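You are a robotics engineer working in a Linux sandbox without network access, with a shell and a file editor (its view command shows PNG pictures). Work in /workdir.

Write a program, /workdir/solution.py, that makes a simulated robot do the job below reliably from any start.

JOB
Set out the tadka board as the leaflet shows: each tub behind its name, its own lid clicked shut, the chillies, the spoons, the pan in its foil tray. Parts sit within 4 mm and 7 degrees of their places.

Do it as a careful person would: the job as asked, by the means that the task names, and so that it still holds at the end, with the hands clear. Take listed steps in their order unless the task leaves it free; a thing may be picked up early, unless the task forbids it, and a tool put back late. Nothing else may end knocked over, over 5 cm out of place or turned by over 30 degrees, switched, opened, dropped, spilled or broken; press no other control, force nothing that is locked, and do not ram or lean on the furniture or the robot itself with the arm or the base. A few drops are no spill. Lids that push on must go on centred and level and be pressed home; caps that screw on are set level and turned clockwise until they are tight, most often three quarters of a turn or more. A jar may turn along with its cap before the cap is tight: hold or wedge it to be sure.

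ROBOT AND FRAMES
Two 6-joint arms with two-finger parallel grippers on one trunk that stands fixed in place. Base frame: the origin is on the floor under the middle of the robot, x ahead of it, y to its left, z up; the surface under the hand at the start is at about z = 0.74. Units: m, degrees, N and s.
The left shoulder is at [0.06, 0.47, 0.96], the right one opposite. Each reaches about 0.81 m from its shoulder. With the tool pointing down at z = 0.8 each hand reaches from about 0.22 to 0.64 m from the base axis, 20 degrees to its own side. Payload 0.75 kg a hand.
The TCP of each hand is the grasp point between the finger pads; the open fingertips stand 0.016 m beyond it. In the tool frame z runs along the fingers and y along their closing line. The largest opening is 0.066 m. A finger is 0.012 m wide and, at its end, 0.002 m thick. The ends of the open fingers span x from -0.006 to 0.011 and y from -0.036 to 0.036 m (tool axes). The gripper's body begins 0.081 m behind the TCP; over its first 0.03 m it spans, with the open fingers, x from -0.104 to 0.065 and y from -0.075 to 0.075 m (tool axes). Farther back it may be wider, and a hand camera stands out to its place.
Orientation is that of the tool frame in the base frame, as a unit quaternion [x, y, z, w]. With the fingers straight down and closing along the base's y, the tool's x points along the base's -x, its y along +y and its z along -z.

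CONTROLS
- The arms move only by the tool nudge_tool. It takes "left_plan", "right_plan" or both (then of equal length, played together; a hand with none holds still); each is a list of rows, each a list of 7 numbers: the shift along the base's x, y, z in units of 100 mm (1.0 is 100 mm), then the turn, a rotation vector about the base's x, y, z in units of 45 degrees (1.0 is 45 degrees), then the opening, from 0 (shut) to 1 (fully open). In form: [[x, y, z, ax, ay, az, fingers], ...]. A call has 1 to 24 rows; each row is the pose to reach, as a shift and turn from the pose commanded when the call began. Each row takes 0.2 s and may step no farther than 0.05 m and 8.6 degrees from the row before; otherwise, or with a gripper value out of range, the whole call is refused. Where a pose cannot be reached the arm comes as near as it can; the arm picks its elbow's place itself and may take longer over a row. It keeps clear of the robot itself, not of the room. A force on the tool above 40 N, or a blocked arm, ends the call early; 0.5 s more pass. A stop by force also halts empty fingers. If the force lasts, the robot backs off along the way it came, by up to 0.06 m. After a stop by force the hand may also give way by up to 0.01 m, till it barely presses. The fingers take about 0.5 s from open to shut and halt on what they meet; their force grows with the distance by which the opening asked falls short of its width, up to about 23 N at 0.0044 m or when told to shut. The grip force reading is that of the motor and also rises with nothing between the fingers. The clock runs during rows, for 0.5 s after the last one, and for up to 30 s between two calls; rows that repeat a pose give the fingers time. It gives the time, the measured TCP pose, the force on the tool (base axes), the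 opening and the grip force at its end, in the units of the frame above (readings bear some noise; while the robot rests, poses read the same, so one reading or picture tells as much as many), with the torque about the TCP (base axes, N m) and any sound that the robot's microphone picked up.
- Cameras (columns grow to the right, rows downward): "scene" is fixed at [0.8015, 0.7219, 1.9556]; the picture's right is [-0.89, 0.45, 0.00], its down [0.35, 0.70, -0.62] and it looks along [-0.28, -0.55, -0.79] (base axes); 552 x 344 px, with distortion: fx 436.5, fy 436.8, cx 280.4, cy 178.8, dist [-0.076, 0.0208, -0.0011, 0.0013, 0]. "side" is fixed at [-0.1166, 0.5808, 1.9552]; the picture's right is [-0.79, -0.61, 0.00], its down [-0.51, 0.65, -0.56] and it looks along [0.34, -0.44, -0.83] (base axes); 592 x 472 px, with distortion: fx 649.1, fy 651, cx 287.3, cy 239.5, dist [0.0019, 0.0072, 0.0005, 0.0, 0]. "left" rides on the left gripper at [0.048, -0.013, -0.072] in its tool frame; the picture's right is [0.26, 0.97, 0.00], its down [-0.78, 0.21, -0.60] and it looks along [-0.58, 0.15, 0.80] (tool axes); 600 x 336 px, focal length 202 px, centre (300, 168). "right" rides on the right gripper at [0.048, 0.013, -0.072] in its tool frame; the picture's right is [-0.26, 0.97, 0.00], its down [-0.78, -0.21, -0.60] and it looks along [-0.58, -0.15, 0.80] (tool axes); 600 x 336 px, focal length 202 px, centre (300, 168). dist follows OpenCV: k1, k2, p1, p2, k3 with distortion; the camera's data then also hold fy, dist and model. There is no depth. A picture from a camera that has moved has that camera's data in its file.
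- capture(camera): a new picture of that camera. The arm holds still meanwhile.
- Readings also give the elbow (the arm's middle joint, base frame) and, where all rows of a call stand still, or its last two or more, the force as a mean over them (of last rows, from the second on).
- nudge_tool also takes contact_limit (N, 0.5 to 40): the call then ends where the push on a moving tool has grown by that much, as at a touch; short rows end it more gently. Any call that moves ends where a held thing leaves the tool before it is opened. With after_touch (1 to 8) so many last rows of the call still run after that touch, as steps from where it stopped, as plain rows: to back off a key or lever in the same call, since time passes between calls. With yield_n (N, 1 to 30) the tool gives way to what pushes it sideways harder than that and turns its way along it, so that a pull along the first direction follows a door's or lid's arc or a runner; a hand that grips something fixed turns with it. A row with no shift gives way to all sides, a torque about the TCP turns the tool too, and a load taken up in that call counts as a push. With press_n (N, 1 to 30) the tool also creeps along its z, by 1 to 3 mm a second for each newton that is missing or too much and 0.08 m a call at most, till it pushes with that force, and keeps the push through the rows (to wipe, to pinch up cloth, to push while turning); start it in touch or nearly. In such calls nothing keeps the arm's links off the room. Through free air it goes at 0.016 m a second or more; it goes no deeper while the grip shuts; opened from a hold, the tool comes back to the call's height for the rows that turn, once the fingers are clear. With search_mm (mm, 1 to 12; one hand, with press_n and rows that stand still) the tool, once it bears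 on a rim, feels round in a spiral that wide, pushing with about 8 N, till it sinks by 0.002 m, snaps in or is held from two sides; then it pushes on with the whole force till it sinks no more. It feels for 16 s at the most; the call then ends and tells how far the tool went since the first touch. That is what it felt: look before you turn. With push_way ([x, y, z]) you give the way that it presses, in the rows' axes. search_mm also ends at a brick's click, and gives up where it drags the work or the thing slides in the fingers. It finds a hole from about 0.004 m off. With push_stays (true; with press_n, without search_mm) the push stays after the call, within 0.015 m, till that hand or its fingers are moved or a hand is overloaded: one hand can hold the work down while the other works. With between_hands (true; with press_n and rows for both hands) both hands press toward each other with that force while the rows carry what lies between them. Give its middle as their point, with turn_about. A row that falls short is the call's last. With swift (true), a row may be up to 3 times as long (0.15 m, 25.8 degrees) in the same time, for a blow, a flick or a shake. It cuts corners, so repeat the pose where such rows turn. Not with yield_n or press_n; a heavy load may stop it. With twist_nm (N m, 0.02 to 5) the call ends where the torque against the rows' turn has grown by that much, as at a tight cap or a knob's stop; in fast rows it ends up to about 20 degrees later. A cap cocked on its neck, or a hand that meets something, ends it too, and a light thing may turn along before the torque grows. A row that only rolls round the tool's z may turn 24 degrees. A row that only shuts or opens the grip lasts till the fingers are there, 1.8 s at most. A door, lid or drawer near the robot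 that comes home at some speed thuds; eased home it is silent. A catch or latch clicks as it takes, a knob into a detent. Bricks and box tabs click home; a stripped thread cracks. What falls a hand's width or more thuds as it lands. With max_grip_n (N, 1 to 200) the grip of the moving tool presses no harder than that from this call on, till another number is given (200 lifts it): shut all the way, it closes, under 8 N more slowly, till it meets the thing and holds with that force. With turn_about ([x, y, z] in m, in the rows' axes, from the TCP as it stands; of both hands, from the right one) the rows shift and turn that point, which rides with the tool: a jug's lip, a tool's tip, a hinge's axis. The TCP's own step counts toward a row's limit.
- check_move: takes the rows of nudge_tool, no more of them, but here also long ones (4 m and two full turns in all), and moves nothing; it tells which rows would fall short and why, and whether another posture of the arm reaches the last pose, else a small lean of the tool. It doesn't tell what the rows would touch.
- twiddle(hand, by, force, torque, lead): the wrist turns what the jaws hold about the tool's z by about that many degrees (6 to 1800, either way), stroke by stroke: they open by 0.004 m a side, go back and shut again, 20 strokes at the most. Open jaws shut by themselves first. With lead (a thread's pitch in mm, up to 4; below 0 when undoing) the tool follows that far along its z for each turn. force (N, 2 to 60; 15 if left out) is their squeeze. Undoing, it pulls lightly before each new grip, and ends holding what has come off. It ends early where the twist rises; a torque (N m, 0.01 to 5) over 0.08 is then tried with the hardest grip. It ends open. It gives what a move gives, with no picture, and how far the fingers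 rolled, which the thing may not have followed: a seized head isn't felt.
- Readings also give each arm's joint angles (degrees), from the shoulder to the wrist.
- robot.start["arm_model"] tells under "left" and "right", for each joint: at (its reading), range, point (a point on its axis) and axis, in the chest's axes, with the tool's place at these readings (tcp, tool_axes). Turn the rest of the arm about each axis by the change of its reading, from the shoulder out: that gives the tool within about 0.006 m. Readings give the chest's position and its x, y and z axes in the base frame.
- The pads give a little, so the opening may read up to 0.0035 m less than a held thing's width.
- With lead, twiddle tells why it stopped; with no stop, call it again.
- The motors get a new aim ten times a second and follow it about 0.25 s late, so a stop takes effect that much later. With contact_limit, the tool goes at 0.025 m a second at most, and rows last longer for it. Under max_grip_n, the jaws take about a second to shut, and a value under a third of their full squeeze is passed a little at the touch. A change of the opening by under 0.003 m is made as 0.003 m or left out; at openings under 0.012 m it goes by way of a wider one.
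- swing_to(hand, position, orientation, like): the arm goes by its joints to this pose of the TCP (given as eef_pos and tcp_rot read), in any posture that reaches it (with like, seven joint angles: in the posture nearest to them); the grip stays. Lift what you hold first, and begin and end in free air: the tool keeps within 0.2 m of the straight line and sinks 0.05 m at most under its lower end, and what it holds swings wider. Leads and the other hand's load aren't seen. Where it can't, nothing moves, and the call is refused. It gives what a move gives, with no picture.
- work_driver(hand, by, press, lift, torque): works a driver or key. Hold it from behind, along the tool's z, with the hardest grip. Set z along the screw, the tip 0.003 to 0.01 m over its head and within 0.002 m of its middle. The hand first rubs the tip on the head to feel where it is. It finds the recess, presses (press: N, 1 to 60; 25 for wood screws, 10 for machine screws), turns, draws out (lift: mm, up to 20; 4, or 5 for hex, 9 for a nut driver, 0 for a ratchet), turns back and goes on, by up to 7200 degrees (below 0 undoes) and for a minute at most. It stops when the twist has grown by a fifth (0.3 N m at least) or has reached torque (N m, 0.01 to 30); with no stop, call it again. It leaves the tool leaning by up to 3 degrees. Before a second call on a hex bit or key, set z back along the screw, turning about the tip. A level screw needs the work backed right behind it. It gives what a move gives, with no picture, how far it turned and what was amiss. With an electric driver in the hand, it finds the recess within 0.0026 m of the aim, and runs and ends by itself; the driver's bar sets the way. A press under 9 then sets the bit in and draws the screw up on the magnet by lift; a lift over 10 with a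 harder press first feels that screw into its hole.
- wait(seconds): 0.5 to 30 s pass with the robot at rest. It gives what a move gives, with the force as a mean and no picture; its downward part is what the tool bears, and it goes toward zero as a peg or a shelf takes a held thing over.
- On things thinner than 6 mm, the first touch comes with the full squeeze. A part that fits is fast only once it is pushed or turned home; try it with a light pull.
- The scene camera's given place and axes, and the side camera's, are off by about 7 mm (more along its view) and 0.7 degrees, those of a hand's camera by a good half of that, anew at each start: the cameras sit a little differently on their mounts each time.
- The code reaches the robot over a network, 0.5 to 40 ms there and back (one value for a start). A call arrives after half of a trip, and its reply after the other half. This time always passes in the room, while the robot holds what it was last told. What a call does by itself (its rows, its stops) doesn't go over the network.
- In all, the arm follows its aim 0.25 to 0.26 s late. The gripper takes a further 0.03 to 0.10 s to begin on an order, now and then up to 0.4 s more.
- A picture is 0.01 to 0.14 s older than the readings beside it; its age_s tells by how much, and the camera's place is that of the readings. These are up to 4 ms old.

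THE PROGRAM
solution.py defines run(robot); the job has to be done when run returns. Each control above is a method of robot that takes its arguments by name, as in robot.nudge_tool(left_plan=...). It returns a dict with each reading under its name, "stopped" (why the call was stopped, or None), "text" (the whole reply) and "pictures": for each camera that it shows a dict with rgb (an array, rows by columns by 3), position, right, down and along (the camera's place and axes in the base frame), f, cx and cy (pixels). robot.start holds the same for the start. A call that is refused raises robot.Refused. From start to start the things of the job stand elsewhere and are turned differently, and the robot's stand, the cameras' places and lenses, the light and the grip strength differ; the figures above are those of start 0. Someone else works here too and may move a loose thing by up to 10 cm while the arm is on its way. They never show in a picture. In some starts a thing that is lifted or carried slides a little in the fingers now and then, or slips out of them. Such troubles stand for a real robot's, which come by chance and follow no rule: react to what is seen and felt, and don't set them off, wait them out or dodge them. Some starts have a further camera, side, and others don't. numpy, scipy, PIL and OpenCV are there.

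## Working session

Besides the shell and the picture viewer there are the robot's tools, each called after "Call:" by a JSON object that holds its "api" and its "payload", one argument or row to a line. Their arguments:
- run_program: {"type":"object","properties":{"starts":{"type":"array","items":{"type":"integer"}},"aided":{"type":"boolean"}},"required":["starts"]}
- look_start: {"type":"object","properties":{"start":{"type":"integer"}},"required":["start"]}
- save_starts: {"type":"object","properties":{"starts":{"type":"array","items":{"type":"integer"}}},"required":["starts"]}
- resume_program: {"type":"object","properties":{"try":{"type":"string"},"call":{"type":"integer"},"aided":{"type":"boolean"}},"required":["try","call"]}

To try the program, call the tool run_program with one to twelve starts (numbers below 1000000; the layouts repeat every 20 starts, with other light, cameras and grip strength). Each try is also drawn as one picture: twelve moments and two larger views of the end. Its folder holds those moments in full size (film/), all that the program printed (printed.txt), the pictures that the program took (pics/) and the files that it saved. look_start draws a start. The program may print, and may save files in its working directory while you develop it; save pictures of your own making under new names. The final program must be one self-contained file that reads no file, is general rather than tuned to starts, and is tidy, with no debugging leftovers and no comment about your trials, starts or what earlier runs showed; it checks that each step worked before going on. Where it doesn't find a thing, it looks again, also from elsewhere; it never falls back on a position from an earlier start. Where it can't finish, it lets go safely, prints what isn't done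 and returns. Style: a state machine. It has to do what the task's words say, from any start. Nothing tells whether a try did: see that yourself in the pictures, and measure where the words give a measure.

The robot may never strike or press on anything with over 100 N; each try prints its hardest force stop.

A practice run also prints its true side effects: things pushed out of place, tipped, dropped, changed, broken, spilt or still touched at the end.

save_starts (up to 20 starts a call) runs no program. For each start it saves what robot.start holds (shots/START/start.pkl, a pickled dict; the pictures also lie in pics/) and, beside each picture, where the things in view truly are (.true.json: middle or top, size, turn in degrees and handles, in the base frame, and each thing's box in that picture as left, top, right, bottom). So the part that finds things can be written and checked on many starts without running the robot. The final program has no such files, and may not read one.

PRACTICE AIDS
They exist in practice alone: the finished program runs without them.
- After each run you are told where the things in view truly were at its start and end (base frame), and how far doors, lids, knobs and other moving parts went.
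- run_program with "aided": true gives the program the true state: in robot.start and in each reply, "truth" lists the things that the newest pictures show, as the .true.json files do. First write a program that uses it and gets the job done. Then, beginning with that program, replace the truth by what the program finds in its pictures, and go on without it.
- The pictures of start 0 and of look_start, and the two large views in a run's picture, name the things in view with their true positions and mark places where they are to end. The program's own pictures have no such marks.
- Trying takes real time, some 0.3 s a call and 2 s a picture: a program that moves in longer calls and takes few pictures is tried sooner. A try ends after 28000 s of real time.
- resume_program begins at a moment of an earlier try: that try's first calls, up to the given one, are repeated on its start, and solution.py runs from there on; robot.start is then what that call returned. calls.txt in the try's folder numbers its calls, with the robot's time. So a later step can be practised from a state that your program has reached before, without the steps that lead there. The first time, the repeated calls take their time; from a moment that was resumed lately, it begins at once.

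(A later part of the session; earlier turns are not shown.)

```bash
cd /workdir/dev; python3 calls.py 074_start52 894 903 | cut -c1-200; python3 - <<'E'
from util import *
L=pickle.load(open(glob.glob('/workdir/runs/074_start52*/log.pkl')[0],'rb'))
for i in (897,898,899,900):
    n,k,r=L[i]
    if n!='capture': print(i,r['right_joint angles'],r['right_elbow'],r['right_tcp_rot'],r['left_eef_pos'],r['left_elbow'], r['text'][:300] if i==900 else '')
E
echo; python3 calls.py 074_start74 57 63 board spoon | cut -c1-330; echo; python3 calls.py 074_start74 758 766 small | cut -c1-220; sed -n 388,400p ../runs/074_start74*/log.txt | cut -c1-160
```

```text
894 l 14 d [14.2 15.8  0.1] pos [535.1 285.9 959. ] F [-5.3, 2.1, -1.6] w 65.8 g 0.1  
895 capture
896 l 24 d [-205.   100.3   75.8] pos [ 332.7  383.8 1037.6] F [2.3, -1.1, 1.3] w 65.8 g 0.1  
897 l 5 d [-39.1  17.4  13. ] pos [ 293.9  401.8 1051.3] F [2.5, -1.4, 1.1] w 65.8 g 0.2  
898 r 13 d [ 384.7  -48.1 -146.4] pos [ 674.4 -447.1  902.6] F [-6.2, -1.3, -0.3] w 66.0 g 0.1  
899 capture
900 r 13 d [  19.1 -113.5  -18.3] pos [ 691.1 -540.   880.8] F [6.7, -1.5, 0.1] w 66.0 g 0.0 stopped in row 13 (right hand): the arm  
901 r 1 d [0. 0. 0.] pos [ 691.1 -540.   880.9] F [5.5, -1.5, -0.1] w 66.0 g 0.0  
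902 r 2 d [0. 0. 0.] pos [ 691.1 -540.   880.9] F [6.4, -1.5, 0.1] w 66.0 g 0.1  
903 r 4 d [-22.6 -18.7  48.8] pos [ 673.7 -538.3  919.8] F [8.5, -0.6, -2.1] w 66.0 g 0.1  
897 [16.1, -22.6, 0.0, 113.6, 0.8, 88.2, 42.8] [0.0019, -0.4872, 1.26] [0.232, 0.973, 0.009, 0.003] [0.2939, 0.4018, 1.0513] [0.0051, 0.486, 1.26] 
898 [2.2, 45.1, 0.0, 52.1, -0.1, 64.6, 9.4] [0.3139, -0.4601, 1.13] [0.063, 0.985, 0.015, 0.158] [0.2935, 0.402, 1.0513] [0.004, 0.4859, 1.26] 
900 [-14.7, 52.8, 0.0, 45.8, 30.4, 66.0, -59.0] [0.326, -0.5399, 1.094] [-0.291, 0.914, 0.125, 0.254] [0.2932, 0.4022, 1.0511] [0.004, 0.4859, 1.26] time: 1486.2
left_eef_pos: [0.2932, 0.4022, 1.0511]
left_tcp_rot: [-0.188, 0.982, -0.002, 0.001]
left_contact_force: [0.6, 0.3, 1.2]
left_ft_torque: [-0.01, 0.05, -0.03]
left_gripper_width: 0.0658
left_grip_force: 0.1
left_joint angles: [16.1, -22.2, 0.0, 114.0, 0.2, 87.9, 37.7]
left_elbow: [0.004, 

57 r 1 d [0. 0. 0.] pos [ 369.7 -100.7  820.5] F [-2.6, -3.5, -1.1] w 30.0 g 0.0 [441.  26. 771.] -2.0 0 [569. 282. 818.] -84.0 2 [556. 385. 811.] -84.0 2 [559. 333. 806.] -84.0 1  
58 r 5 d [ -8.5  -1.6 -49.5] pos [ 365.8 -100.   775.8] F [2.0, 1.5, 0.9] w 30.0 g 0.0 [441.  26. 771.] -2.0 0 [569. 282. 818.] -84.0 2 [556. 385. 811.] -84.0 2 [559. 333. 806.] -84.0 1  
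59 l 2 d [0. 0. 0.] pos [484.7 148.2 776.2] F [-4.8, 5.3, 2.5] w 15.4 g 31.1 [441.  25. 771.] -2.0 0 [569. 282. 818.] -84.0 2 [556. 385. 811.] -84.0 2 [559. 333. 806.] -84.0 1  
60 r 2 d [0. 0. 0.] pos [ 364.9 -102.1  774.3] F [-0.3, -2.0, 6.1] w 6.2 g 31.1 [441.  26. 771.] -2.0 0 [569. 282. 818.] -84.0 2 [556. 385. 811.] -84.0 2 [559. 333. 806.] -84.0 1  
61 l 24 d [ 68.4 -50.9   4. ] pos [551.2 103.3 771.6] F [-4.8, 5.5, -4.9] w 15.4 g 31.1 r 24 d [-72.2 126.5   3.1] pos [284.1  23.8 770. ] F [-2.8, -3.2, -2.1] w 6.2 g 30.1 [427.  56. 772.] -48.0 0 [615. 342. 818.] -84.0 6 [601. 449. 811.] -84.0 2 [604. 396. 806.] -84.0 2  
62 l 8 d [  6.  -44.3   1.2] pos [558.7  55.7 771.3] F [-6.6, 5.3, -4.9] w 15.4 g 31.0 r 8 d [ 0.4 48.8  0.2] pos [282.8  71.9 767.9] F [-4.9, -6.1, -2.2] w 6.2 g 30.6 [426.  54. 771.] -68.0 0 [615. 342. 818.] -84.0 6 [601. 449. 811.] -84.0 2 [604. 396. 806.] -84.0 2  
63 l 1 d [-0.8  3.7 -3.4] pos [558.8  55.6 771.4] F [-6.6, 4.2, -2.9] w 15.4 g 30.9 [426.  54. 771.] -68.0 0 [615. 342. 818.] -84.0 6 [601. 449. 811.] -84.0 2 [604. 396. 806.] -84.0 2  

758 capture
759 l 1 d [0. 0. 0.] pos [566.9 375.3 846.2] F [-3.8, 0.8, 1.2] w 19.6 g 0.1 [604. 396. 806.] -84.0 2  
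760 l 7 d [ 37.   26.3 -31.2] pos [601.2 402.9 816. ] F [-3.8, 0.8, 2.7] w 19.6 g 0.0 [604. 396. 806.] -84.0 2  
761 l 2 d [0. 0. 0.] pos [601.5 403.2 816.2] F [-0.6, 1.1, 1.7] w 7.8 g 30.9 [602. 398. 806.] -87.0 2  
762 l 3 d [ 1.4 -2.  31.2] pos [600.2 404.7 826.3] F [3.1, -1.5, -7.7] w 6.4 g 31.2 [597. 397. 816.] -89.0 2  
763 l 24 d [-104.1 -331.7  104.5] pos [559.6 149.2 958.8] F [4.3, -2.2, -3.1] w 4.5 g 30.8 [557. 144. 948.] -122.0 35 stopped in row 24 (left hand): the arm w 
764 l 17 d [  41.9  252.  -102.3] pos [598.7 400.8 868.3] F [3.9, 0.5, -0.5] w 4.2 g 31.5 [589. 392. 852.] -87.0 13  
765 capture
766 l 3 d [  2.   -8.8 -16.2] pos [601.5 389.2 851.9] F [4.0, -0.8, -0.4] w 2.5 g 31.0 [586. 377. 832.] -91.0 8  
CHECK medium spoon #754 t1243
  refit medium spoon p211 ok 0.97/116 change r[ 0.4  0.4 -3.8] s[ 1.2 -0.4 -0.4] miss r[-0.4  0.5 -3.8] s[ 0.5  1.2 -0.4] 
PLAN small spoon #756 t1244
  left head 29->3 lean 55 off 0mm 0d cpu 0.3
APPROACH small spoon #756 t1244
  refit small spoon p212 ok 0.70/122 change r[ 0.1  0.7 -3.2] s[3.8 4.1 0.8] 
GRASP small spoon #758 t1247
  w 6.4 g 31.2
CARRY small spoon #762 t1253
  EVENT left (left hand): the arm was blocked (hand on something outside) None
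  !! Setback stopped in row 24 (left hand): the arm was blocked (hand on something outside); 
RECOVER small spoon #763 t1258
CARRY small spoon #763 t1258
```

```bash
cd /workdir; cat src/24_gripper.py; sed -n 95,186p src/10_geometry.py
```

```text
# ----------------------------------------------------------------------------------------------
# The gripper, in the tool's frame. A finger's points are given for the shut finger on the +y side.
# ----------------------------------------------------------------------------------------------
FULL_OPENING = 0.066
FINGERTIP = np.array([0.0042, 0.0, 0.0155])
CAMERA = np.array([0.048, 0.0, -0.072])
FINGER_EDGES = np.array([[14.7, 14.4, -14], [8.9, 0.1, 16.3], [-0.4, -0.65, 14.3], [-18.05, 4.2, -35]]) * MM
KNUCKLE = [[17.8, 4, -30], [17.8, 22, -30]]
FINGER_PIECES = [np.array(piece) * MM for piece in (
    [[8.9, -0.8, 16.3], [8.9, 0.7, 16.3], [-0.4, -0.7, 14.3], [-0.4, 0.7, 14.3], *KNUCKLE,
     *itertools.product((-25.7, 21.2), (6.2, 24), (-55,))],
    [[19.2 + 9.3 * math.cos(a), y, -49.8 + 9.3 * math.sin(a)]
     for a in np.arange(12) * math.pi / 6 for y in (4.7, 25)] + KNUCKLE,
    list(itertools.product((-20, 21.2), (6.2, 24.3), (-53, -77))))]


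def on_fingers(points, width):
    """The points as they lie on either finger at this opening."""
    return [(points + [0, width / 2, 0]) * [1, side, 1] for side in (1, -1)]


def lattice(xs, ys, zs):
    """All points with these coordinates, given in mm."""
    return np.array(list(itertools.product(xs, ys, zs))) * MM


def gripper_points(width):
    """Points all over the gripper, and the room that each needs round it."""
    sections = []
    for depth in (0, 4, 9, 15, 22, 30, 39, 50, 62, 75):
        xs = np.linspace(-0.4 - 0.36 * depth, 8.9 + (0.19 if depth < 50 else 0.28) * depth, 3 + depth // 20)
        sections.append(lattice(xs, (0.1 * depth - 0.7, min(25, 0.8 + 0.46 * depth)), [16.3 - depth]))
        sections[-1][:, 2] -= (8.9 * MM - sections[-1][:, 0]) * 0.21 * (depth == 0)
    points = np.vstack([*on_fingers(np.vstack(sections), width),
                        lattice((-20, 0, 20), np.linspace(-75, 75, 9), (-73, -98)),
                        lattice((35, 50, 65), (-28, -9, 9, 28), (-68, -92)),
                        lattice((-110, -83, -55), np.linspace(-45, 45, 5), (-92, -140)),
                        lattice((-35, 0, 35), (-35, 0, 35), (-130, -170, -210))])
    return points, 1 * MM + 0.05 * (FINGERTIP[2] - points[:, 2])


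def pinch(point, heading, lean, depth=0.0):
    """The tool's pose with the point between its fingers, this deep behind their tips."""
    rotation = tool_rotation(heading, lean)
    return pose(point - rotation @ (FINGERTIP - depth * UP), rotation)


def finger_outline(width):
    outline = Outline(Paint(contrast=0.25))
    for side, (outer, front, back, inner) in zip((1, -1), on_fingers(FINGER_EDGES, width)):
        outline.line(outer, front, (-1, 0, 0), 25, FALLS)
        outline.line(front, back, (0, side, -1), 6, FALLS)
        outline.line(back, inner, (1, side, 0), 30, FALLS)
    return outline


def cover_fingers(view, tool, width):
    for piece in FINGER_PIECES:
        for points in on_fingers(piece, width):
            view.cover(apply(tool, points))


def fit_fingers(pictures, mount):
    """Fits the open fingers to what stays dark in all the pictures. Gives that view and the fit."""
    brightest = np.max([picture["rgb"].max(2) for picture in pictures], 0)
    backlit = np.maximum(brightest, 1.6 * np.percentile(brightest, 25) + 10)
    view, outline = View({**pictures[0], "rgb": np.dstack([backlit] * 3)}, mount), finger_outline(FULL_OPENING)
    fits = [fit_outline([view], lambda eye: outline, pose(mount[:3, 2] * depth * MM), spread(1 * DEG, 6 * MM),
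                        view.eye, search=40, tries=2) for depth in (-14, -5, 5, 14)]
    return view, max(fits, key=lambda fit: fit.merit)
def blend(first, second, share):
    return twisted(first, twist_between(first, second) * share, first[:3, 3])


def yaw_of(matrix):
    return math.atan2(matrix[1, 0] - matrix[0, 1], matrix[0, 0] + matrix[1, 1])


def tilt_of(matrix):
    return math.acos(min(1.0, max(-1.0, matrix[2, 2])))


def levelled(matrix, height):
    return pose([matrix[0, 3], matrix[1, 3], height], rot_z(yaw_of(matrix)))


def wrap(angle):
    return (angle + math.pi) % (2 * math.pi) - math.pi


def norm(vector):
    return float(np.linalg.norm(vector))


def unit(vectors):
    return vectors / (np.linalg.norm(vectors, axis=-1, keepdims=True) + 1e-12)


def bearings(angles):
    """Level unit vectors at these angles from the x axis."""
    return np.stack([np.cos(angles), np.sin(angles), np.zeros_like(angles)], -1)


def tool_rotation(heading, lean):
    """Fingers down, then leaning toward the heading; they close across it, the camera trails."""
    return rot_z(heading) @ rot_y(math.pi - lean)


# ----------------------------------------------------------------------------------------------
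# Kinematics: waist, shoulder, elbow, forearm roll, wrist pitch, wrist roll.
# ----------------------------------------------------------------------------------------------
SIDES = {"left": 1, "right": -1}
UPPER_ARM = np.array([0.0595, 0.0, 0.3])
UPPER_LENGTH = norm(UPPER_ARM)
UPPER_BEND = math.atan2(UPPER_ARM[0], UPPER_ARM[2])
FOREARM = 0.3
WRIST_TO_TCP = 0.1998
JOINT_RANGE = np.array([[-170, -100, 20, -160, 5, -172], [170, 69.7, 170, 160, 125, 172]]) * DEG
LEAST_SLACK = 7 * DEG
SLACK_WEIGHTS = np.array([[2, 2, 1, 1, 1, 1.5], [2, 4, 2, 1, 2, 1.5]])


def shoulder(hand):
    return np.array([0.06, 0.47 * SIDES[hand], 0.96])


def forward(hand, q):
    """The tool's pose and its Jacobian (turn, then shift) at the joint angles q."""
    waist = rot_z(q[0])
    upper = waist @ rot_y(q[1])
    fore = upper @ rot_y(q[2])
    rolled = fore @ rot_z(q[3])
    tool = rolled @ rot_y(q[4]) @ rot_z(q[5])
    root = shoulder(hand)
    elbow = root + upper @ UPPER_ARM
    wrist = elbow + fore[:, 2] * FOREARM
    tcp = wrist + tool[:, 2] * WRIST_TO_TCP
    axes = np.array([waist[:, 2], waist[:, 1], waist[:, 1], fore[:, 2], rolled[:, 1], tool[:, 2]])
    levers = tcp - np.array([root, root, elbow, wrist, wrist, wrist])
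    return pose(tcp, tool), np.vstack([axes.T, np.cross(axes, levers).T])


def joints_for(hand, tools):
    """The elbow-up joint angles for tool poses; out of reach the elbow angle falls below its bend."""
    x, y, z = np.moveaxis(tools[..., :3, 3] - tools[..., :3, 2] * WRIST_TO_TCP - shoulder(hand), -1, 0)
    cosine = (x * x + y * y + z * z - UPPER_LENGTH ** 2 - FOREARM ** 2) / (2 * UPPER_LENGTH * FOREARM)
    bend = np.arccos(np.clip(cosine, -1, 1))
    upper = np.arctan2(np.hypot(x, y), z) - np.arctan2(FOREARM * np.sin(bend), UPPER_LENGTH + FOREARM * np.cos(bend))
    waist = np.arctan2(y, x)
    c, s, down, out = (value[..., None] for value in (np.cos(waist), np.sin(waist),
                                                      np.cos(upper + bend), np.sin(upper + bend)))
    radial = c * tools[..., 0, :3] + s * tools[..., 1, :3]
    sideways = c * tools[..., 1, :3] - s * tools[..., 0, :3]
    under, along = down * radial - out * tools[..., 2, :3], out * radial + down * tools[..., 2, :3]
    return np.stack([waist, upper - UPPER_BEND, bend + UPPER_BEND - np.maximum(0, cosine - 1),
                     np.arctan2(sideways[..., 2], under[..., 2]), np.arccos(np.clip(along[..., 2], -1, 1)),
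                     np.arctan2(along[..., 1], -along[..., 0])], -1)


def slack(joints):
    """How far the joints are from their stops, from the stretched arm and from the straight wrist."""
    return np.minimum((joints - JOINT_RANGE[0]) * SLACK_WEIGHTS[0], (JOINT_RANGE[1] - joints) * SLACK_WEIGHTS[1]).min(-1)
```

```bash
cd /workdir/dev; cat util.py | head -70; python3 - <<'E'
from util import *
import re
for run in sorted(glob.glob('/workdir/runs/074_start*')):
    L=pickle.load(open(run+'/log.pkl','rb')); txt=open(run+'/log.txt').read().split('\n'); out=[]
    for l in txt:
        if (m:=re.search(r'(left|right) head .* lean (\d+)',l)): hand,lean=m.group(1),m.group(2)
        if (m:=re.match(r'CARRY (\w+) spoon #(\d+)',l)):
            i=int(m.group(2))
            if L[i][0]=='capture' or L[i-1][0]=='capture' or L[i][1].get(hand+'_plan') is None or not L[i-1][1].get('max_grip_n'): continue
            a,b=L[i-1][2],L[i][2]
            out.append(f"{m.group(1)[0]}{lean} w{a[hand+'_gripper_width']*1e3:.1f}>{b[hand+'_gripper_width']*1e3:.1f} rise {(b[hand+'_eef_pos'][2]-a[hand+'_eef_pos'][2])*1e3:.0f} F{b[hand+'_contact_force'][2]}")
    print(run[-7:],' | '.join(out[:5]))
E
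```

```text
import sys,os,glob,json,pickle,subprocess,time
subprocess.run([sys.executable,'/workdir/dev/build.py'])
sys.path.insert(0,'/workdir/dev')
from lib import *
np.set_printoptions(precision=2,suppress=True,linewidth=170)
def shot(s): return pickle.load(open(f'/workdir/shots/{s}/start.pkl','rb'))
def shot_truth(s): return json.load(open(f'/workdir/shots/{s}/pics/000_scene.true.json'))['things']
def cam_pose(c): return pose(c['position'],Rotation.from_matrix(np.array([c['right'],c['down'],c['along']]).T).as_matrix())
def read_pose(h,r): return pose(r[h+'_eef_pos'],Rotation.from_quat(r[h+'_tcp_rot']).as_matrix())
def board_truth(t):
    b=[x for x in t if 'board' in x['name']][0]; return pose([*b['centre'][:2],0.766],rot_z(b['yaw']*DEG))
def captures(run):
    """yields (file, camera name, picture, last readings, truth) for each capture of a run"""
    L=pickle.load(open(f'/workdir/runs/{run}/log.pkl','rb')); fs=[f for f in sorted(glob.glob(f'/workdir/runs/{run}/pics/*.png'),key=lambda f:int(os.path.basename(f).split('_')[0])) if not os.path.basename(f).startswith('000_')]
    last=L[0][2]; k=0
    for n,a,r in L[1:]:
        if 'left_eef_pos' in r: last=r
        if n=='capture':
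            c=a['camera']; p=dict(r['pictures'][c]); f=fs[k]; k+=1; assert c in f,(f,c)
            p['rgb']=cv2.imread(f)[...,::-1].copy(); yield os.path.basename(f)[:-4],c,p,last,r.get('truth')
def save(n,im): cv2.imwrite(f'/workdir/view/{n}.png',np.ascontiguousarray(np.clip(im,0,255).astype(np.uint8)[...,::-1]))
def canvas(view,k=1.5,gamma=1.0):
    im=(255*(view.rgb/255)**gamma).astype(np.uint8); return cv2.resize(im,None,fx=k,fy=k,interpolation=cv2.INTER_CUBIC)
def dots(im,uv,k=1.5,col=(0,255,0),r=1):
    for u in np.atleast_2d(uv): cv2.circle(im,tuple(np.rint((u+.5)*k-.5).astype(int).tolist()),r,col,-1)
def text(im,t,y=14): cv2.putText(im,t,(3,y),0,.45,(0,0,0),3); cv2.putText(im,t,(3,y),0,.45,(255,255,0),1)
def sheet(n,ims,cols):
    H=max(i.shape[0] for i in ims);W=max(i.shape[1] for i in ims)
    ims=[cv2.copyMakeBorder(i,0,H-i.shape[0],0,W-i.shape[1],0) for i in ims]
    while len(ims)%cols: ims.append(np.zeros_like(ims[0]))
    save(n,np.vstack([np.hstack(ims[i:i+cols]) for i in range(0,len(ims),cols)]))
def readq(h,r):
    a=np.radians(r[h+'_joint angles'])[[0,1,3,4,5,6]]
    return a*[-1,1,1,-1,1,-1] if h=='left' else a
def plot(series,w=300,h=200,title='',ylim=None,marks=True):
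    im=np.full((h,w,3),255,np.uint8); cols=[(0,0,255),(255,0,0),(0,160,0),(200,120,0),(150,0,200),(0,0,0)]
    series=[np.c_[np.arange(len(s)),s] if np.ndim(s)==1 else np.array(s) for s in series]; a=np.vstack(series); lo,hi=a.min(0),a.max(0)+1e-9
    if ylim: lo[1],hi[1]=ylim
    for s,c in zip(series,cols):
        p=np.rint(((s-lo)/(hi-lo)*[1,-1]+[0,1])*[w-10,h-24]+[5,18]).astype(np.int32)
        if marks!='only': cv2.polylines(im,[p],False,c)
        if marks:
            for u in p: cv2.circle(im,tuple(u.tolist()),1,c,-1)
    cv2.putText(im,f'{title} [{lo[1]:.2f},{hi[1]:.2f}]',(3,12),0,.4,(0,0,0)); cv2.rectangle(im,(0,0),(w-1,h-1),(180,180,180)); return im
def load_cal(run):
    rec,state,cov,mounts=pickle.load(open(f'/workdir/runs/{run}/rec.pkl','rb'))
    cal=Calibration.__new__(Calibration); cal.state,cal.covariance,cal.mounts=state,cov,mounts; return rec,cal
def refine_shape(items,x0,sd,reaches=(8,6,4,3,2,1.5),thr=.04,quiet=False):
    """items(x) -> list of (view, outline in world, keep-mask or None). Gauss-Newton on edge offsets."""
    x=np.array(x0,float); sd=np.array(sd,float)
    for reach in reaches:
        base=items(x); J=[];r=[];A=[]
        for v,o,k in base:
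            off,ac=find_edges(v,o,reach); ok=np.isfinite(off)&v.shows(v.project(o.points))&(True if k is None else k); A.append((ok,ac,v.project(o.points))); r.append(off[ok])
        r=np.concatenate(r)
        for i in range(len(x)):
            d=np.zeros(len(x)); d[i]=sd[i]*1e-3+1e-12
            J.append(np.concatenate([(((v.project(o.points)-p)*ac).sum(1))[ok] for (v,o,_),(ok,ac,p) in zip(items(x+d),A)])/1e-3)
        J=np.array(J).T; u=(x-x0)/sd; s=np.zeros(len(x)); sc=max(.4,reach/4)
        for _ in range(6):
            e=r-J@s; W=J.T/(1+(e/sc)**2)/(4*sc*sc); H=W@J+np.eye(len(x)); s=np.linalg.solve(H,W@r-u)
        x=x+s*sd
    if not quiet: print('n',len(r),'median |e|',np.median(abs(e)).round(3),'in .8',(abs(e)<.8).mean().round(2))
    return x,np.sqrt(np.diag(np.linalg.inv(H)))*sd
def views(run,tag=None):
    rec,cal=load_cal(run); out=[]
    for r,c in zip(rec,captures(run)):
        if tag is None or r[0]==tag:
            v=View(c[2],cal.camera(r[1],r[2]),r[1],r[2]); v.tool=cal.tool(r[1],r[2]); v.name=c[0]; v.truth=c[4]; cover_fingers(v,v.tool,r[3]); out.append(v)
    return out
start47 m28 w10.4>10.5 rise 8 F-12.3 | s53 w10.4>10.4 rise 21 F-2.6 | m54 w10.1>10.1 rise 17 F-4.7
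start49 s36 w10.2>10.2 rise 19 F-2.1 | l35 w9.9>9.9 rise 15 F-3.4 | m35 w10.2>10.2 rise 19 F-3.1
start52 m35 w10.1>10.1 rise 17 F-3.4 | s54 w9.9>9.9 rise 14 F-3.3 | l35 w10.1>10.1 rise 21 F-2.0
start55 m28 w10.5>10.5 rise 11 F-13.0
start61 m28 w10.6>10.6 rise 4 F-12.4 | s54 w10.2>10.2 rise 20 F-3.1 | l36 w10.2>10.2 rise 19 F-2.3 | m37 w9.6>9.6 rise 19 F-3.0
start66 m36 w10.2>10.2 rise 13 F-2.5 | s36 w10.2>10.2 rise 16 F-2.7 | l35 w10.2>10.2 rise 16 F-2.3
start70 m35 w10.5>10.5 rise 16 F-3.7 | s54 w10.5>10.2 rise 18 F-3.4 | l43 w10.2>10.2 rise 15 F-2.3
start74 m53 w10.1>10.1 rise 17 F-2.7 | s55 w7.8>6.4 rise 10 F-7.7 | l55 w10.1>10.1 rise 17 F-3.4 | s57 w10.4>10.4 rise 15 F-2.7
```

```bash
cd /workdir/dev; cat p3.py; sed -n 70,120p util.py; ./part.sh 074_start55 "large spoon" | head -30; python3 -c "
import json
for t in json.load(open('/workdir/shots/15/pics/000_scene.true.json'))['things']:
    if 'spoon' in t['name']: print(t)"
```

```text
from p1 import *
for s in map(int,sys.argv[1:]):
    sc,arms=world(s)
    for m,c in zip(sc.mats,(np.mean([t.centre for t in sc.tubs],0)-[.075,0,0],np.mean([t.centre for t in [sc.pan,sc.foil,*sc.chillies,*sc.spoons] if tilt_of(t.place)<.3],0))): m.place=pose([c[0],c[1]+np.sign(c[1])*.02,TABLE])
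    t0=time.time(); bp=BoardPlanner(sc,arms); w=bp.way(); t1=time.time(); g=w and bp.grips(w)
    print(s,f'nearest {bp.nearest:.2f}',w and (len(w),w[-1][:2,3].round(3),round(yaw_of(w[-1])/DEG)),g and (len(g[1]),[(x[:3,3]*1000).round() for x in g[0]]),f'{t1-t0:.1f} {time.time()-t1:.1f}')
    if g: sc.board.place=w[-1]
    out=[]
    for step in sc.steps:
        for p in step:
            if p.place is None: continue
            t0=time.time()
            for k in range(3):
                t=Planner(sc,arms,p).plan()
                if t is None: out.append(p.name+' NONE'); break
                p.place=sc.board.place@t.target
                if p.sits(sc.board.place,True): break
            if k or time.time()-t0>3: out.append(f'{p.name} x{k+1} {time.time()-t0:.0f}s')
    print('   ',out)
    return out
def upright(im): return np.ascontiguousarray(im[::-1,::-1])
def closeup(v,p,size,px=400,gamma=.8,up=UP):
    """a virtual camera aimed at p; returns the picture and a function that projects into it"""
    p=np.array(p,float); z=unit(p-v.eye); x=unit(np.cross(z,up)); y=np.cross(z,x); f=px*norm(p-v.eye)/size; R=np.array([x,y,z]).T
    g=(np.stack(np.meshgrid(np.arange(px),np.arange(px)),-1)-px/2)/f; P=v.eye+np.concatenate([g,np.ones((px,px,1))],-1)@R.T
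    im=(255*(v.sample(v.rgb,v.project(P),cv2.INTER_CUBIC,cv2.BORDER_CONSTANT).clip(0,255)/255)**gamma).astype(np.uint8)
    def proj(Q): l=(np.asarray(Q)-v.eye)@R; return l[...,:2]/l[...,2:]*f+px/2
    return im,proj
def planeview(v,T,x0,x1,y0,y1,k=4,gamma=.8,grid=10):
    """the picture laid on the xy plane of T (mm), y up"""
    X,Y=np.meshgrid(np.arange(x0*k,x1*k)/k,np.arange(y1*k,y0*k,-1)/k); P=apply(T,np.stack([X,Y,0*X],-1)*MM)
    im=(255*(np.clip(v.sample(v.rgb,v.project(P),cv2.INTER_CUBIC,cv2.BORDER_CONSTANT),0,255)/255)**gamma).astype(np.uint8)
    if grid:
        o=im.copy()
        for t in range(-400,400,grid):
            c=(255,0,0) if t%50==0 else (0,200,0); cv2.line(o,(int((t-x0)*k),0),(int((t-x0)*k),9999),c); cv2.line(o,(0,int((y1-t)*k)),(9999,int((y1-t)*k)),c)
        im=cv2.addWeighted(im,.75,o,.25,0)
        for t in range(-400,400,50): cv2.putText(im,str(t),(int((t-x0)*k),12),0,.4,(0,0,255)); cv2.putText(im,str(t),(2,int((y1-t)*k)),0,.4,(0,0,255))
    return im
COL=dict(ghee='yellow',hing='green',cumin='red',mustard='black',garlic='white',turmeric='blue')
def make(name):
    if 'tub' in name: return Tub(COL[name.split()[0]])
    if 'lid' in name: return Lid(Tub(name.split()[0]))
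    if 'chilli' in name: return Chilli(name,GROOVES[0])
    if 'spoon' in name: return Spoon(name,*dict(large=(SLOTS[0],129.7,20.7,15),medium=(SLOTS[1],117.6,14.4,10.3),small=(SLOTS[2],106.2,9,6))[name.split()[0]])
    if 'foil' in name: return Foil()
    if 'pan' in name: return Pan(Foil())
def truth_pose(t):
    c=np.array(t['centre']); R=rot_z(t['yaw']*DEG); n=t['name']
    if 'spoon' in n:
        if t['tilt']>45: R=R@rot_x(-t['tilt']*DEG)
        return pose(c-R@[0,t['size'][1]/2-.001,t['size'][2]/2],R)
    return pose(c-R@[.0475 if 'pan' in n else 0,0,t['size'][2]/2],R)
def overlay(v,th,place,size,px=300,solids=()):
    c=apply(place,np.vstack(th.clouds).mean(0) if not isinstance(th,Pan) else [.04,0,.03]); im,proj=closeup(v,c,size,px)
    o=th.shape(apply(inverse(place),v.eye)).placed(place); o=o[v.sees(o.points,solids)]
    if len(o):
        off,_=find_edges(v,o,1.5)
        for p,e in zip(proj(o.points),off): cv2.circle(im,tuple(np.rint(p).astype(int).tolist()),1,(0,255,0) if abs(e)<.9 else (255,0,255),-1)
    return im
def fit_shape(items,x0,sd,reaches=(6,4,3,2,1.5),thr=.04):
    """items(x) -> list of (view, outline in world); counts may vary with x"""
    x=np.array(x0,float); x0=x.copy(); sd=np.array(sd,float)
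    for reach in reaches:
        M=[]
        for v,o in items(x):
            o=o[v.sees(o.points)]; off,ac=find_edges(v,o,reach); ok=np.isfinite(off); M.append((v.project(o.points)+off[:,None]*ac)[ok])
        def res(x):
            r=[]
            for (v,o),m in zip(items(x),M):
PLAN large spoon #799 t1208
 left head 12->30 lean 26 off 200mm 87d cpu 0.7
 refit large spoon p208 FAIL ... change r[0. 0. 0.] s[0. 0. 0.] 
 LOST large spoon
FIND large spoon #801 t1216
 search large spoon [645. 340. 752.] tilt 92
 missing [] cpu 4
PLAN large spoon #807 t1225
 !! Setback no grasp will do
RECOVER large spoon #807 t1225
PLAN large spoon #823 t1262
 LOST large spoon
 !! Setback no grasp will do
RECOVER large spoon #823 t1262
FIND large spoon #823 t1262
 refit large spoon p220 FAIL ... change r[0. 0. 0.] s[0. 0. 0.] miss r[0. 0. 0.] s[0. 0. 0.] 
 search large spoon None 
 missing ['large spoon'] cpu 7
FIND large spoon #830 t1280
 search large spoon [ 415. -147. 749.] tilt 81
 missing [] cpu 15
PLAN large spoon #876 t1372
 !! Setback no grasp will do
RECOVER large spoon #876 t1372
PLAN large spoon #876 t1372
 !! Setback no grasp will do
RECOVER large spoon #876 t1372
PLAN large spoon #890 t1415
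 LOST large spoon
 !! Setback no grasp will do
{'name': 'large ghee spoon', 'centre': [0.694, 0.278, 0.743], 'size': [0.042, 0.015, 0.13], 'yaw': -78.0, 'tilt': 83, 'foot_top_z': [0.727, 0.759], 'box': [201, 288, 250, 330]}
{'name': 'medium cumin spoon', 'centre': [0.571, 0.388, 0.811], 'size': [0.029, 0.011, 0.117], 'yaw': -92.0, 'tilt': 2, 'foot_top_z': [0.753, 0.87], 'box': [300, 277, 312, 306]}
{'name': 'small hing spoon', 'centre': [0.567, 0.336, 0.806], 'size': [0.018, 0.007, 0.106], 'yaw': -92.0, 'tilt': 1, 'foot_top_z': [0.753, 0.859], 'box': [287, 263, 294, 288]}
```

View /workdir/shots/15/pics/000_scene.png

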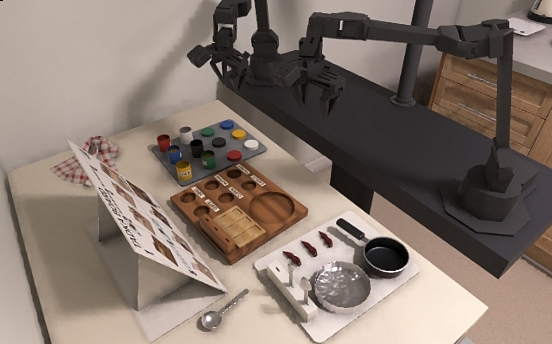

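```bash
cd /workdir/dev; python3 - <<'E'
from util import *
ims=[]
for run,calls in (('074_start52',(899,)),):
    R=rec(run)
    for n,r in enumerate(R):
        if r['call'] in calls: v=vw(run,n+1); ims.append(canvas(v,1,.7)); print(n,r['call'])
for s in (52,55):
    ims.append(cv2.imread(glob.glob(f'/workdir/runs/074_start{s}*/pics/000_scene.png')[0])[...,::-1])
    L=pickle.load(open(glob.glob(f'/workdir/runs/074_start{s}*/log.pkl')[0],'rb'))
    for i,(n,k,r) in enumerate(L):
        if 'blocked' in str(r.get('stopped')): print(s,i,(np.array(r['right_eef_pos'])*1000).round(),r['right_joint angles'],r['right_contact_force'],r['stopped'][:70])
sheet('p',ims,2)
E
```

```text
Traceback (most recent call last):
  File "<stdin>", line 6, in <module>
TypeError: list indices must be integers or slices, not str
```

View /workdir/view/p.png

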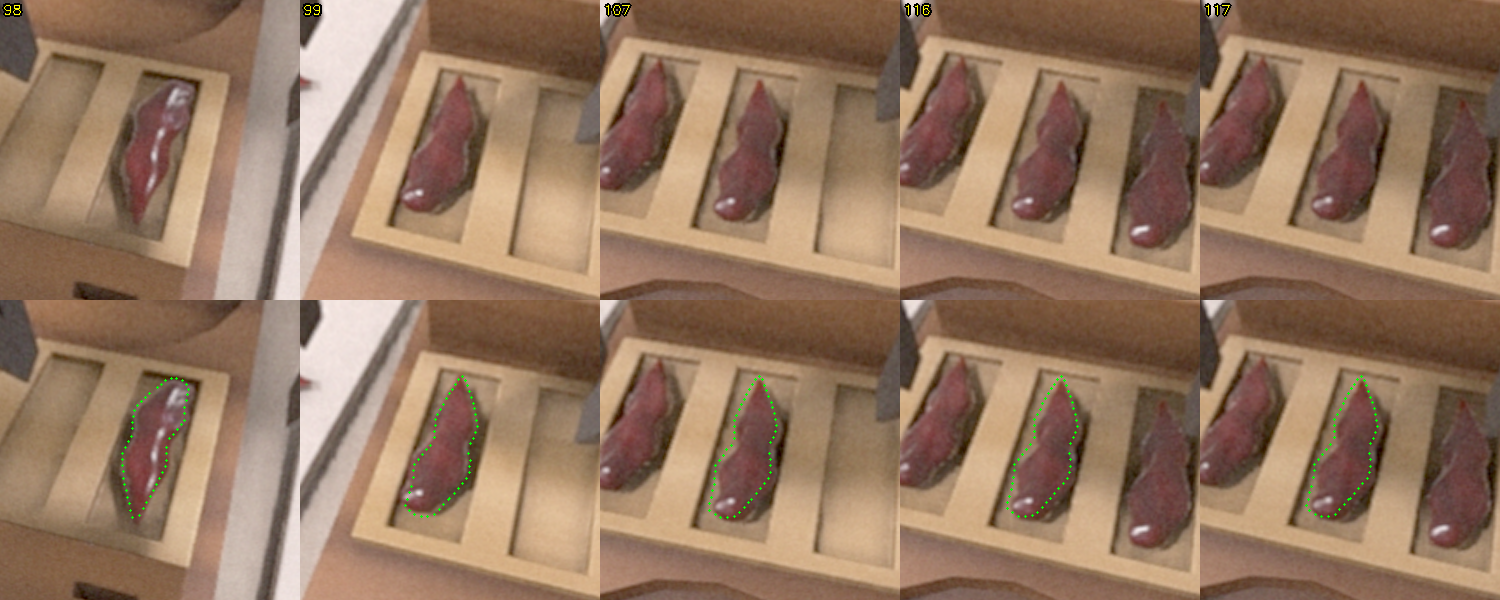

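```bash
cd /workdir/dev; grep -n -A8 "^def rec\|^def vw\|^def snap" util.py | cut -c1-200 | head -30; python3 - <<'E'
from util import *
ims=[]
for s in (52,55):
    ims.append(cv2.imread(glob.glob(f'/workdir/runs/074_start{s}*/pics/000_scene.png')[0])[...,::-1])
    L=pickle.load(open(glob.glob(f'/workdir/runs/074_start{s}*/log.pkl')[0],'rb'))
    for i,(n,k,r) in enumerate(L):
        if 'blocked' in str(r.get('stopped')): print(s,i,(np.array(r['right_eef_pos'])*1000).round(),r['right_joint angles'],r['right_contact_force'],r['stopped'][:70])
sheet('p',ims,2)
E
```

```text
141:def rec(run):
142-    """calibrated views of a traced run, numbered from 1 as in log.txt"""
143-    if len(run)==3: run=os.path.basename(glob.glob(f'/workdir/runs/{run}_*')[0])
144-    if run not in _CAP: _CAP[run]=(pickle.load(open(f'/workdir/runs/{run}/rec.pkl','rb')),pickle.load(open(f'/workdir/runs/{run}/log.pkl','rb')),[f for f in sorted(glob.glob(f'/workdir/runs/{run}/
145-    return _CAP[run]
146:def vw(run,n,cal=None):
147-    R,L,F=rec(run); r=R[n-1]; p=dict(L[r['call']][2]['pictures'][r['hand']]); p['rgb']=cv2.imread(F[n-1-len(R)])[...,::-1].copy()
148-    v=View(p,r['camera'] if cal is None else cal.camera(r['hand'],r['q']),r['hand'],r['q']); v.tool=r['tool'] if cal is None else cal.tool(r['hand'],r['q']); v.r=r; v.n=n; v.width=r['width']; cove
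149:def snap(run,k):
150-    import io,zlib,lib
151-    S=pickle.load(open(glob.glob(f'/workdir/runs/{run}*/snap.pkl')[0],'rb')); s=S[k]
152-    U=type('U',(pickle.Unpickler,),{'persistent_load':lambda s,p: None if p=='@robot' else p[1] if isinstance(p,tuple) else getattr(lib,p)})
153-    j=Job.__new__(Job); j.__dict__.update(U(io.BytesIO(zlib.decompress(s[3]))).load()); return j
154-def unroll(v,place,k=2,kz=3,gamma=.7,span=110):
155-    a=np.arange(-span*k,span*k)/k*DEG-math.pi/2; z=np.arange(44*kz,8*kz,-1)/kz*MM
156-    P=apply(place,20.75*MM*bearings(a)[None]+z[:,None,None]*UP); im=v.sample(v.rgb,v.project(P),cv2.INTER_CUBIC,cv2.BORDER_CONSTANT)
157-    ok=((v.eye-P)*(bearings(a)@place[:3,:3].T)[None]).sum(-1)>0; im=im*(ok&v.shows(v.project(P)))[...,None]
52 900 [ 691. -540.  881.] [-14.7, 52.8, 0.0, 45.8, 30.4, 66.0, -59.0] [6.7, -1.5, 0.1] stopped in row 13 (right hand): the arm was blocked; the commanded pos
52 906 [ 694. -536.  884.] [-14.6, 54.3, 0.0, 42.8, 31.3, 68.2, -60.2] [6.5, -1.9, 0.4] stopped in row 12 (right hand): the arm was blocked; the commanded pos
52 912 [ 690. -539.  887.] [-14.8, 52.0, 0.0, 46.5, 30.7, 66.2, -58.5] [6.1, -2.2, -0.5] stopped in row 12 (right hand): the arm was blocked; the commanded pos
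55 1158 [ 656. -546.  883.] [-16.6, 42.4, 0.0, 66.0, 35.5, 56.5, -73.8] [7.0, -3.7, -1.7] stopped in row 12 (right hand): the arm was blocked; the commanded pos
55 1164 [ 656. -551.  889.] [-16.7, 41.1, 0.0, 67.5, 35.0, 54.5, -70.4] [6.0, -1.8, -1.2] stopped in row 11 (right hand): the arm was blocked; the commanded pos
55 1167 [ 649. -551.  901.] [-16.8, 39.1, 0.0, 68.3, 34.2, 55.9, -70.0] [-0.9, -0.7, -0.2] stopped in row 3 (right hand): the arm was blocked; the commanded pose
55 1173 [ 655. -551.  886.] [-16.7, 41.4, 0.0, 67.1, 34.7, 55.1, -70.8] [3.5, -0.4, -1.1] stopped in row 11 (right hand): the arm was blocked; the commanded pos
55 1176 [ 644. -548.  918.] [-16.9, 37.4, 0.0, 68.0, 33.8, 58.7, -70.4] [1.5, -0.5, 0.2] stopped in row 4 (right hand): the arm was blocked; the commanded pose
```

View /workdir/view/p.png

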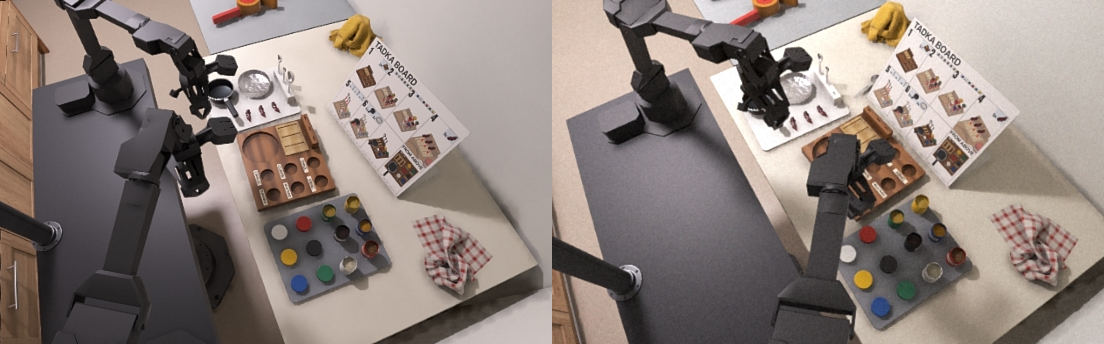

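```bash
cd /workdir/dev; python3 - <<'E'
from util import *
for s,i in ((52,900),(52,906),(55,1158),(55,1167),(55,1176)):
    L=pickle.load(open(glob.glob(f'/workdir/runs/074_start{s}*/log.pkl')[0],'rb'))
    j=i-1
    while 'right_eef_pos' not in L[j][2]: j-=1
    T=read_pose('right',L[j][2]); p=np.array(L[i][1]['right_plan']); r=L[i][2]; import re; row=int(re.search(r'row (\d+)',r['stopped']).group(1))
    print(s,i,len(p),'from',readq('right',L[j][2])/DEG,'reached',readq('right',r)/DEG,r['right_ft_torque'])
    for k in (row-3,row-1,len(p)-1):
        A=pose(T[:3,3]+p[k,:3]*.1,from_rotvec(p[k,3:6]*45*DEG)@T[:3,:3]); print('   ',k+1,joints_for('right',A)/DEG,(A[:3,3]*1000).round())
print(r['text'][-400:])
E
```

```text
52 900 13 from [ 2.2 45.1 52.1 -0.1 64.6  9.4] reached [-14.7  52.8  45.8  30.4  66.  -59. ] [0.08, 0.05, 0.07]
    11 [-15.26  52.41  45.63  30.39  66.08 -60.58] [ 691. -547.  887.]
    13 [-17.61  57.86  36.27  33.4   73.15 -66.99] [ 693. -561.  884.]
    13 [-17.61  57.86  36.27  33.4   73.15 -66.99] [ 693. -561.  884.]
52 906 12 from [ 0.1 42.2 54.2  0.7 63.2  7.6] reached [-14.6  54.3  42.8  31.3  68.2 -60.2] [0.02, 0.11, 0.07]
    10 [-16.28  53.1   44.03  31.02  67.42 -60.42] [ 691. -555.  889.]
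    12 [-18.46  59.73  32.87  33.89  75.3  -66.68] [ 694. -568.  884.]
    12 [-18.46  59.73  32.87  33.89  75.3  -66.68] [ 694. -568.  884.]
55 1158 12 from [-1.2 31.7 74.2  3.1 50.9  0.6] reached [-16.6  42.4  66.   35.5  56.5 -73.8] [0.08, 0.03, 0.08]
    10 [-19.51  43.4   64.46  35.03  56.21 -74.69] [ 656. -580.  882.]
    12 [-22.02  47.95  57.48  37.6   62.78 -82.57] [ 659. -595.  877.]
    12 [-22.02  47.95  57.48  37.6   62.78 -82.57] [ 659. -595.  877.]
55 1167 4 from [-16.7  41.   67.6  35.   54.4 -70.4] reached [-16.8  39.1  68.3  34.2  55.9 -70. ] [0.03, 0.08, 0.09]
    1 [-17.56  38.35  68.85  34.68  55.76 -70.45] [ 648. -557.  907.]
    3 [-18.91  35.48  69.61  34.28  58.24 -70.36] [ 637. -567.  929.]
    4 [-19.38  34.58  69.76  34.15  59.12 -70.29] [ 634. -570.  936.]
55 1176 4 from [-16.7  41.4  67.1  34.7  55.1 -70.7] reached [-16.9  37.4  68.   33.8  58.7 -70.4] [-0.02, 0.11, 0.01]
    2 [-18.03  38.05  68.1   34.25  57.62 -70.71] [ 645. -560.  912.]
    4 [-19.41  35.44  68.32  33.85  60.35 -70.46] [ 635. -570.  935.]
    4 [-19.41  35.44  68.32  33.85  60.35 -70.46] [ 635. -570.  935.]
3.8, 58.7, -70.4]
right_elbow: [0.28, -0.537, 1.1622]
right joints allow a turn about the tool's z of: [240.0, -100.0]
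the right wrist leant on something, up to 12 N
chest position: [0.0001, 0.0001, 0.96]
chest axes: [[1.0, 0.0, 0.0], [0.0, 1.0, 0.0], [0.0, 0.0, 1.0]]
stops so far: 7, the hardest at 45 N
stopped in row 4 (right hand): the arm was blocked; the commanded pose is now the measured one
```

```bash
cd /workdir/dev; python3 - <<'E'
from util import *
P=gripper_points(FULL_OPENING)[0]
for s,i in ((52,900),(52,906),(55,1158),(55,1167),(55,1176)):
    L=pickle.load(open(glob.glob(f'/workdir/runs/074_start{s}*/log.pkl')[0],'rb'))
    W=apply(read_pose('right',L[i][2]),P); k=W[:,1].argmin(); print(s,i,W[k].round(3),P[k])
for l in (*LOOKOUTS,PARKED): W=apply(mirrored('right',*l),P); print(l,W[:,1].min().round(3),end='; ')
print()
import re,collections
for run in sorted(glob.glob('/workdir/runs/07[34]_start*')):
    L=pickle.load(open(run+'/log.pkl','rb')); lo=hi=0; lean=collections.Counter()
    for n,k,r in L:
        if 'right_eef_pos' in r:
            lo=min(lo,apply(read_pose('right',r),P)[:,1].min()); hi=max(hi,apply(read_pose('left',r),P)[:,1].max())
            for m in re.findall(r'the (\w+ \w+) leant on something, up to (\d+)',r.get('text','')): lean[m[0]]=max(lean[m[0]],int(m[1]))
    print(run[-11:],round(lo,3),round(hi,3),dict(lean))
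E
```

```text
52 900 [ 0.6  -0.66  1.04] [ 0.04 -0.04 -0.21]
52 906 [ 0.61 -0.66  1.04] [ 0.04 -0.04 -0.21]
55 1158 [ 0.56 -0.67  1.03] [ 0.04 -0.04 -0.21]
55 1167 [ 0.55 -0.67  1.05] [ 0.04 -0.04 -0.21]
55 1176 [ 0.55 -0.67  1.07] [ 0.04 -0.04 -0.21]
(0.37, -0.11, 1.0, 20, 10) -0.193; (0.43, -0.09, 0.94, 80, 15) -0.183; (0.41, -0.15, 0.93, -20, 30) -0.214; (0.47, -0.11, 0.93, 45, 25) -0.22; (0.31, -0.33, 0.97, 0, 5) -0.405; (0.42, -0.33, 0.96, 0, 15) -0.405; (0.54, -0.33, 0.96, 0, 20) -0.405; (0.51, -0.43, 0.96, 80, 15) -0.523; (0.51, -0.27, 0.96, -70, 15) -0.363; (0.55, -0.31, 0.96, 140, 5) -0.386; (0.3, -0.4, 1.05, -20, 0) -0.48; 
073_start42 -0.524 0.548 {}
073_start46 -0.524 0.542 {}
073_start50 -0.522 0.523 {}
073_start54 -0.524 0.536 {}
074_start47 -0.524 0.61 {}
074_start49 -0.718 0.561 {}
074_start52 -0.664 0.55 {'right wrist': 18}
074_start55 -0.672 0.833 {'right wrist': 24}
074_start61 -0.522 0.635 {}
074_start66 -0.692 0.561 {}
074_start70 -0.557 0.522 {}
074_start74 -0.598 0.621 {}
```

```bash
cd /workdir/dev; python3 - <<'E'
from util import *
run='074_start74'
R,L,F=rec(run)
j=snap(run,0); sc=j.scene
for m in (*sc.mats,sc.holder,sc.board): print(m.name,m.place[:3,3].round(3),round(yaw_of(m.place)/DEG))
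bp=BoardPlanner(sc,j.arms); w=bp.way(); print(len(w),[(x[:2,3].round(3),round(yaw_of(x)/DEG)) for x in w[::6]]); print((bp.room(w)*1000).round())
ims=[cv2.imread(f)[...,::-1] for f in sorted(glob.glob(f'/workdir/runs/{run}*/pics/000_scene.png'))+sorted(glob.glob(f'/workdir/runs/{run}*/film/*.png'))[1:2]]
sheet('p',ims,2)
E
grep -c . ../runs/073_start54*/log.txt; head -8 ../runs/073_start54*/log.txt | cut -c1-100; grep -h -A2 BRING_BOARD ../runs/0[0-6]*start14*/log.txt ../runs/0[0-6]*start[35]4*/log.txt 2>/dev/null | head -20
```

```text
mat of the tubs [ 0.46 -0.26  0.74] 3
mat of the pan [0.42 0.32 0.74] 6
spoon holder [0.56 0.34 0.75] 96
tadka board [0.44 0.03 0.77] -2
48 [(array([0.44, 0.03]), -2), (array([0.43, 0.05]), -7), (array([0.43, 0.05]), -21), (array([0.43, 0.05]), -36), (array([0.43, 0.05]), -51), (array([0.43, 0.05]), -65), (array([0.43, 0.05]), -80), (array([0.43, 0.04]), -90)]
[20. 14.  8.  2. -2. -4. -4. -4. -4. -4. -4. -4. -4. -4. -4. -4. -4. -4. -4. -4. -4. -4. -4. -4. -4. -4. -4. -4. -4. -4. -4. -4. -4. -4. -4. -4. -4. -3. -3. -4. -4. -4.
 -4. -1.  3.  7. 10.  5.]
45
SURVEY  #0 t0
  loosen 100.0
  loosen 100.0
  missing [] cpu 34
  board 0.448 0.025 -2.1 cpu 34
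BRING_BOARD  #47 t86
  loosen 8.0
  board 0.359 0.013 -1.0 cpu 4
```

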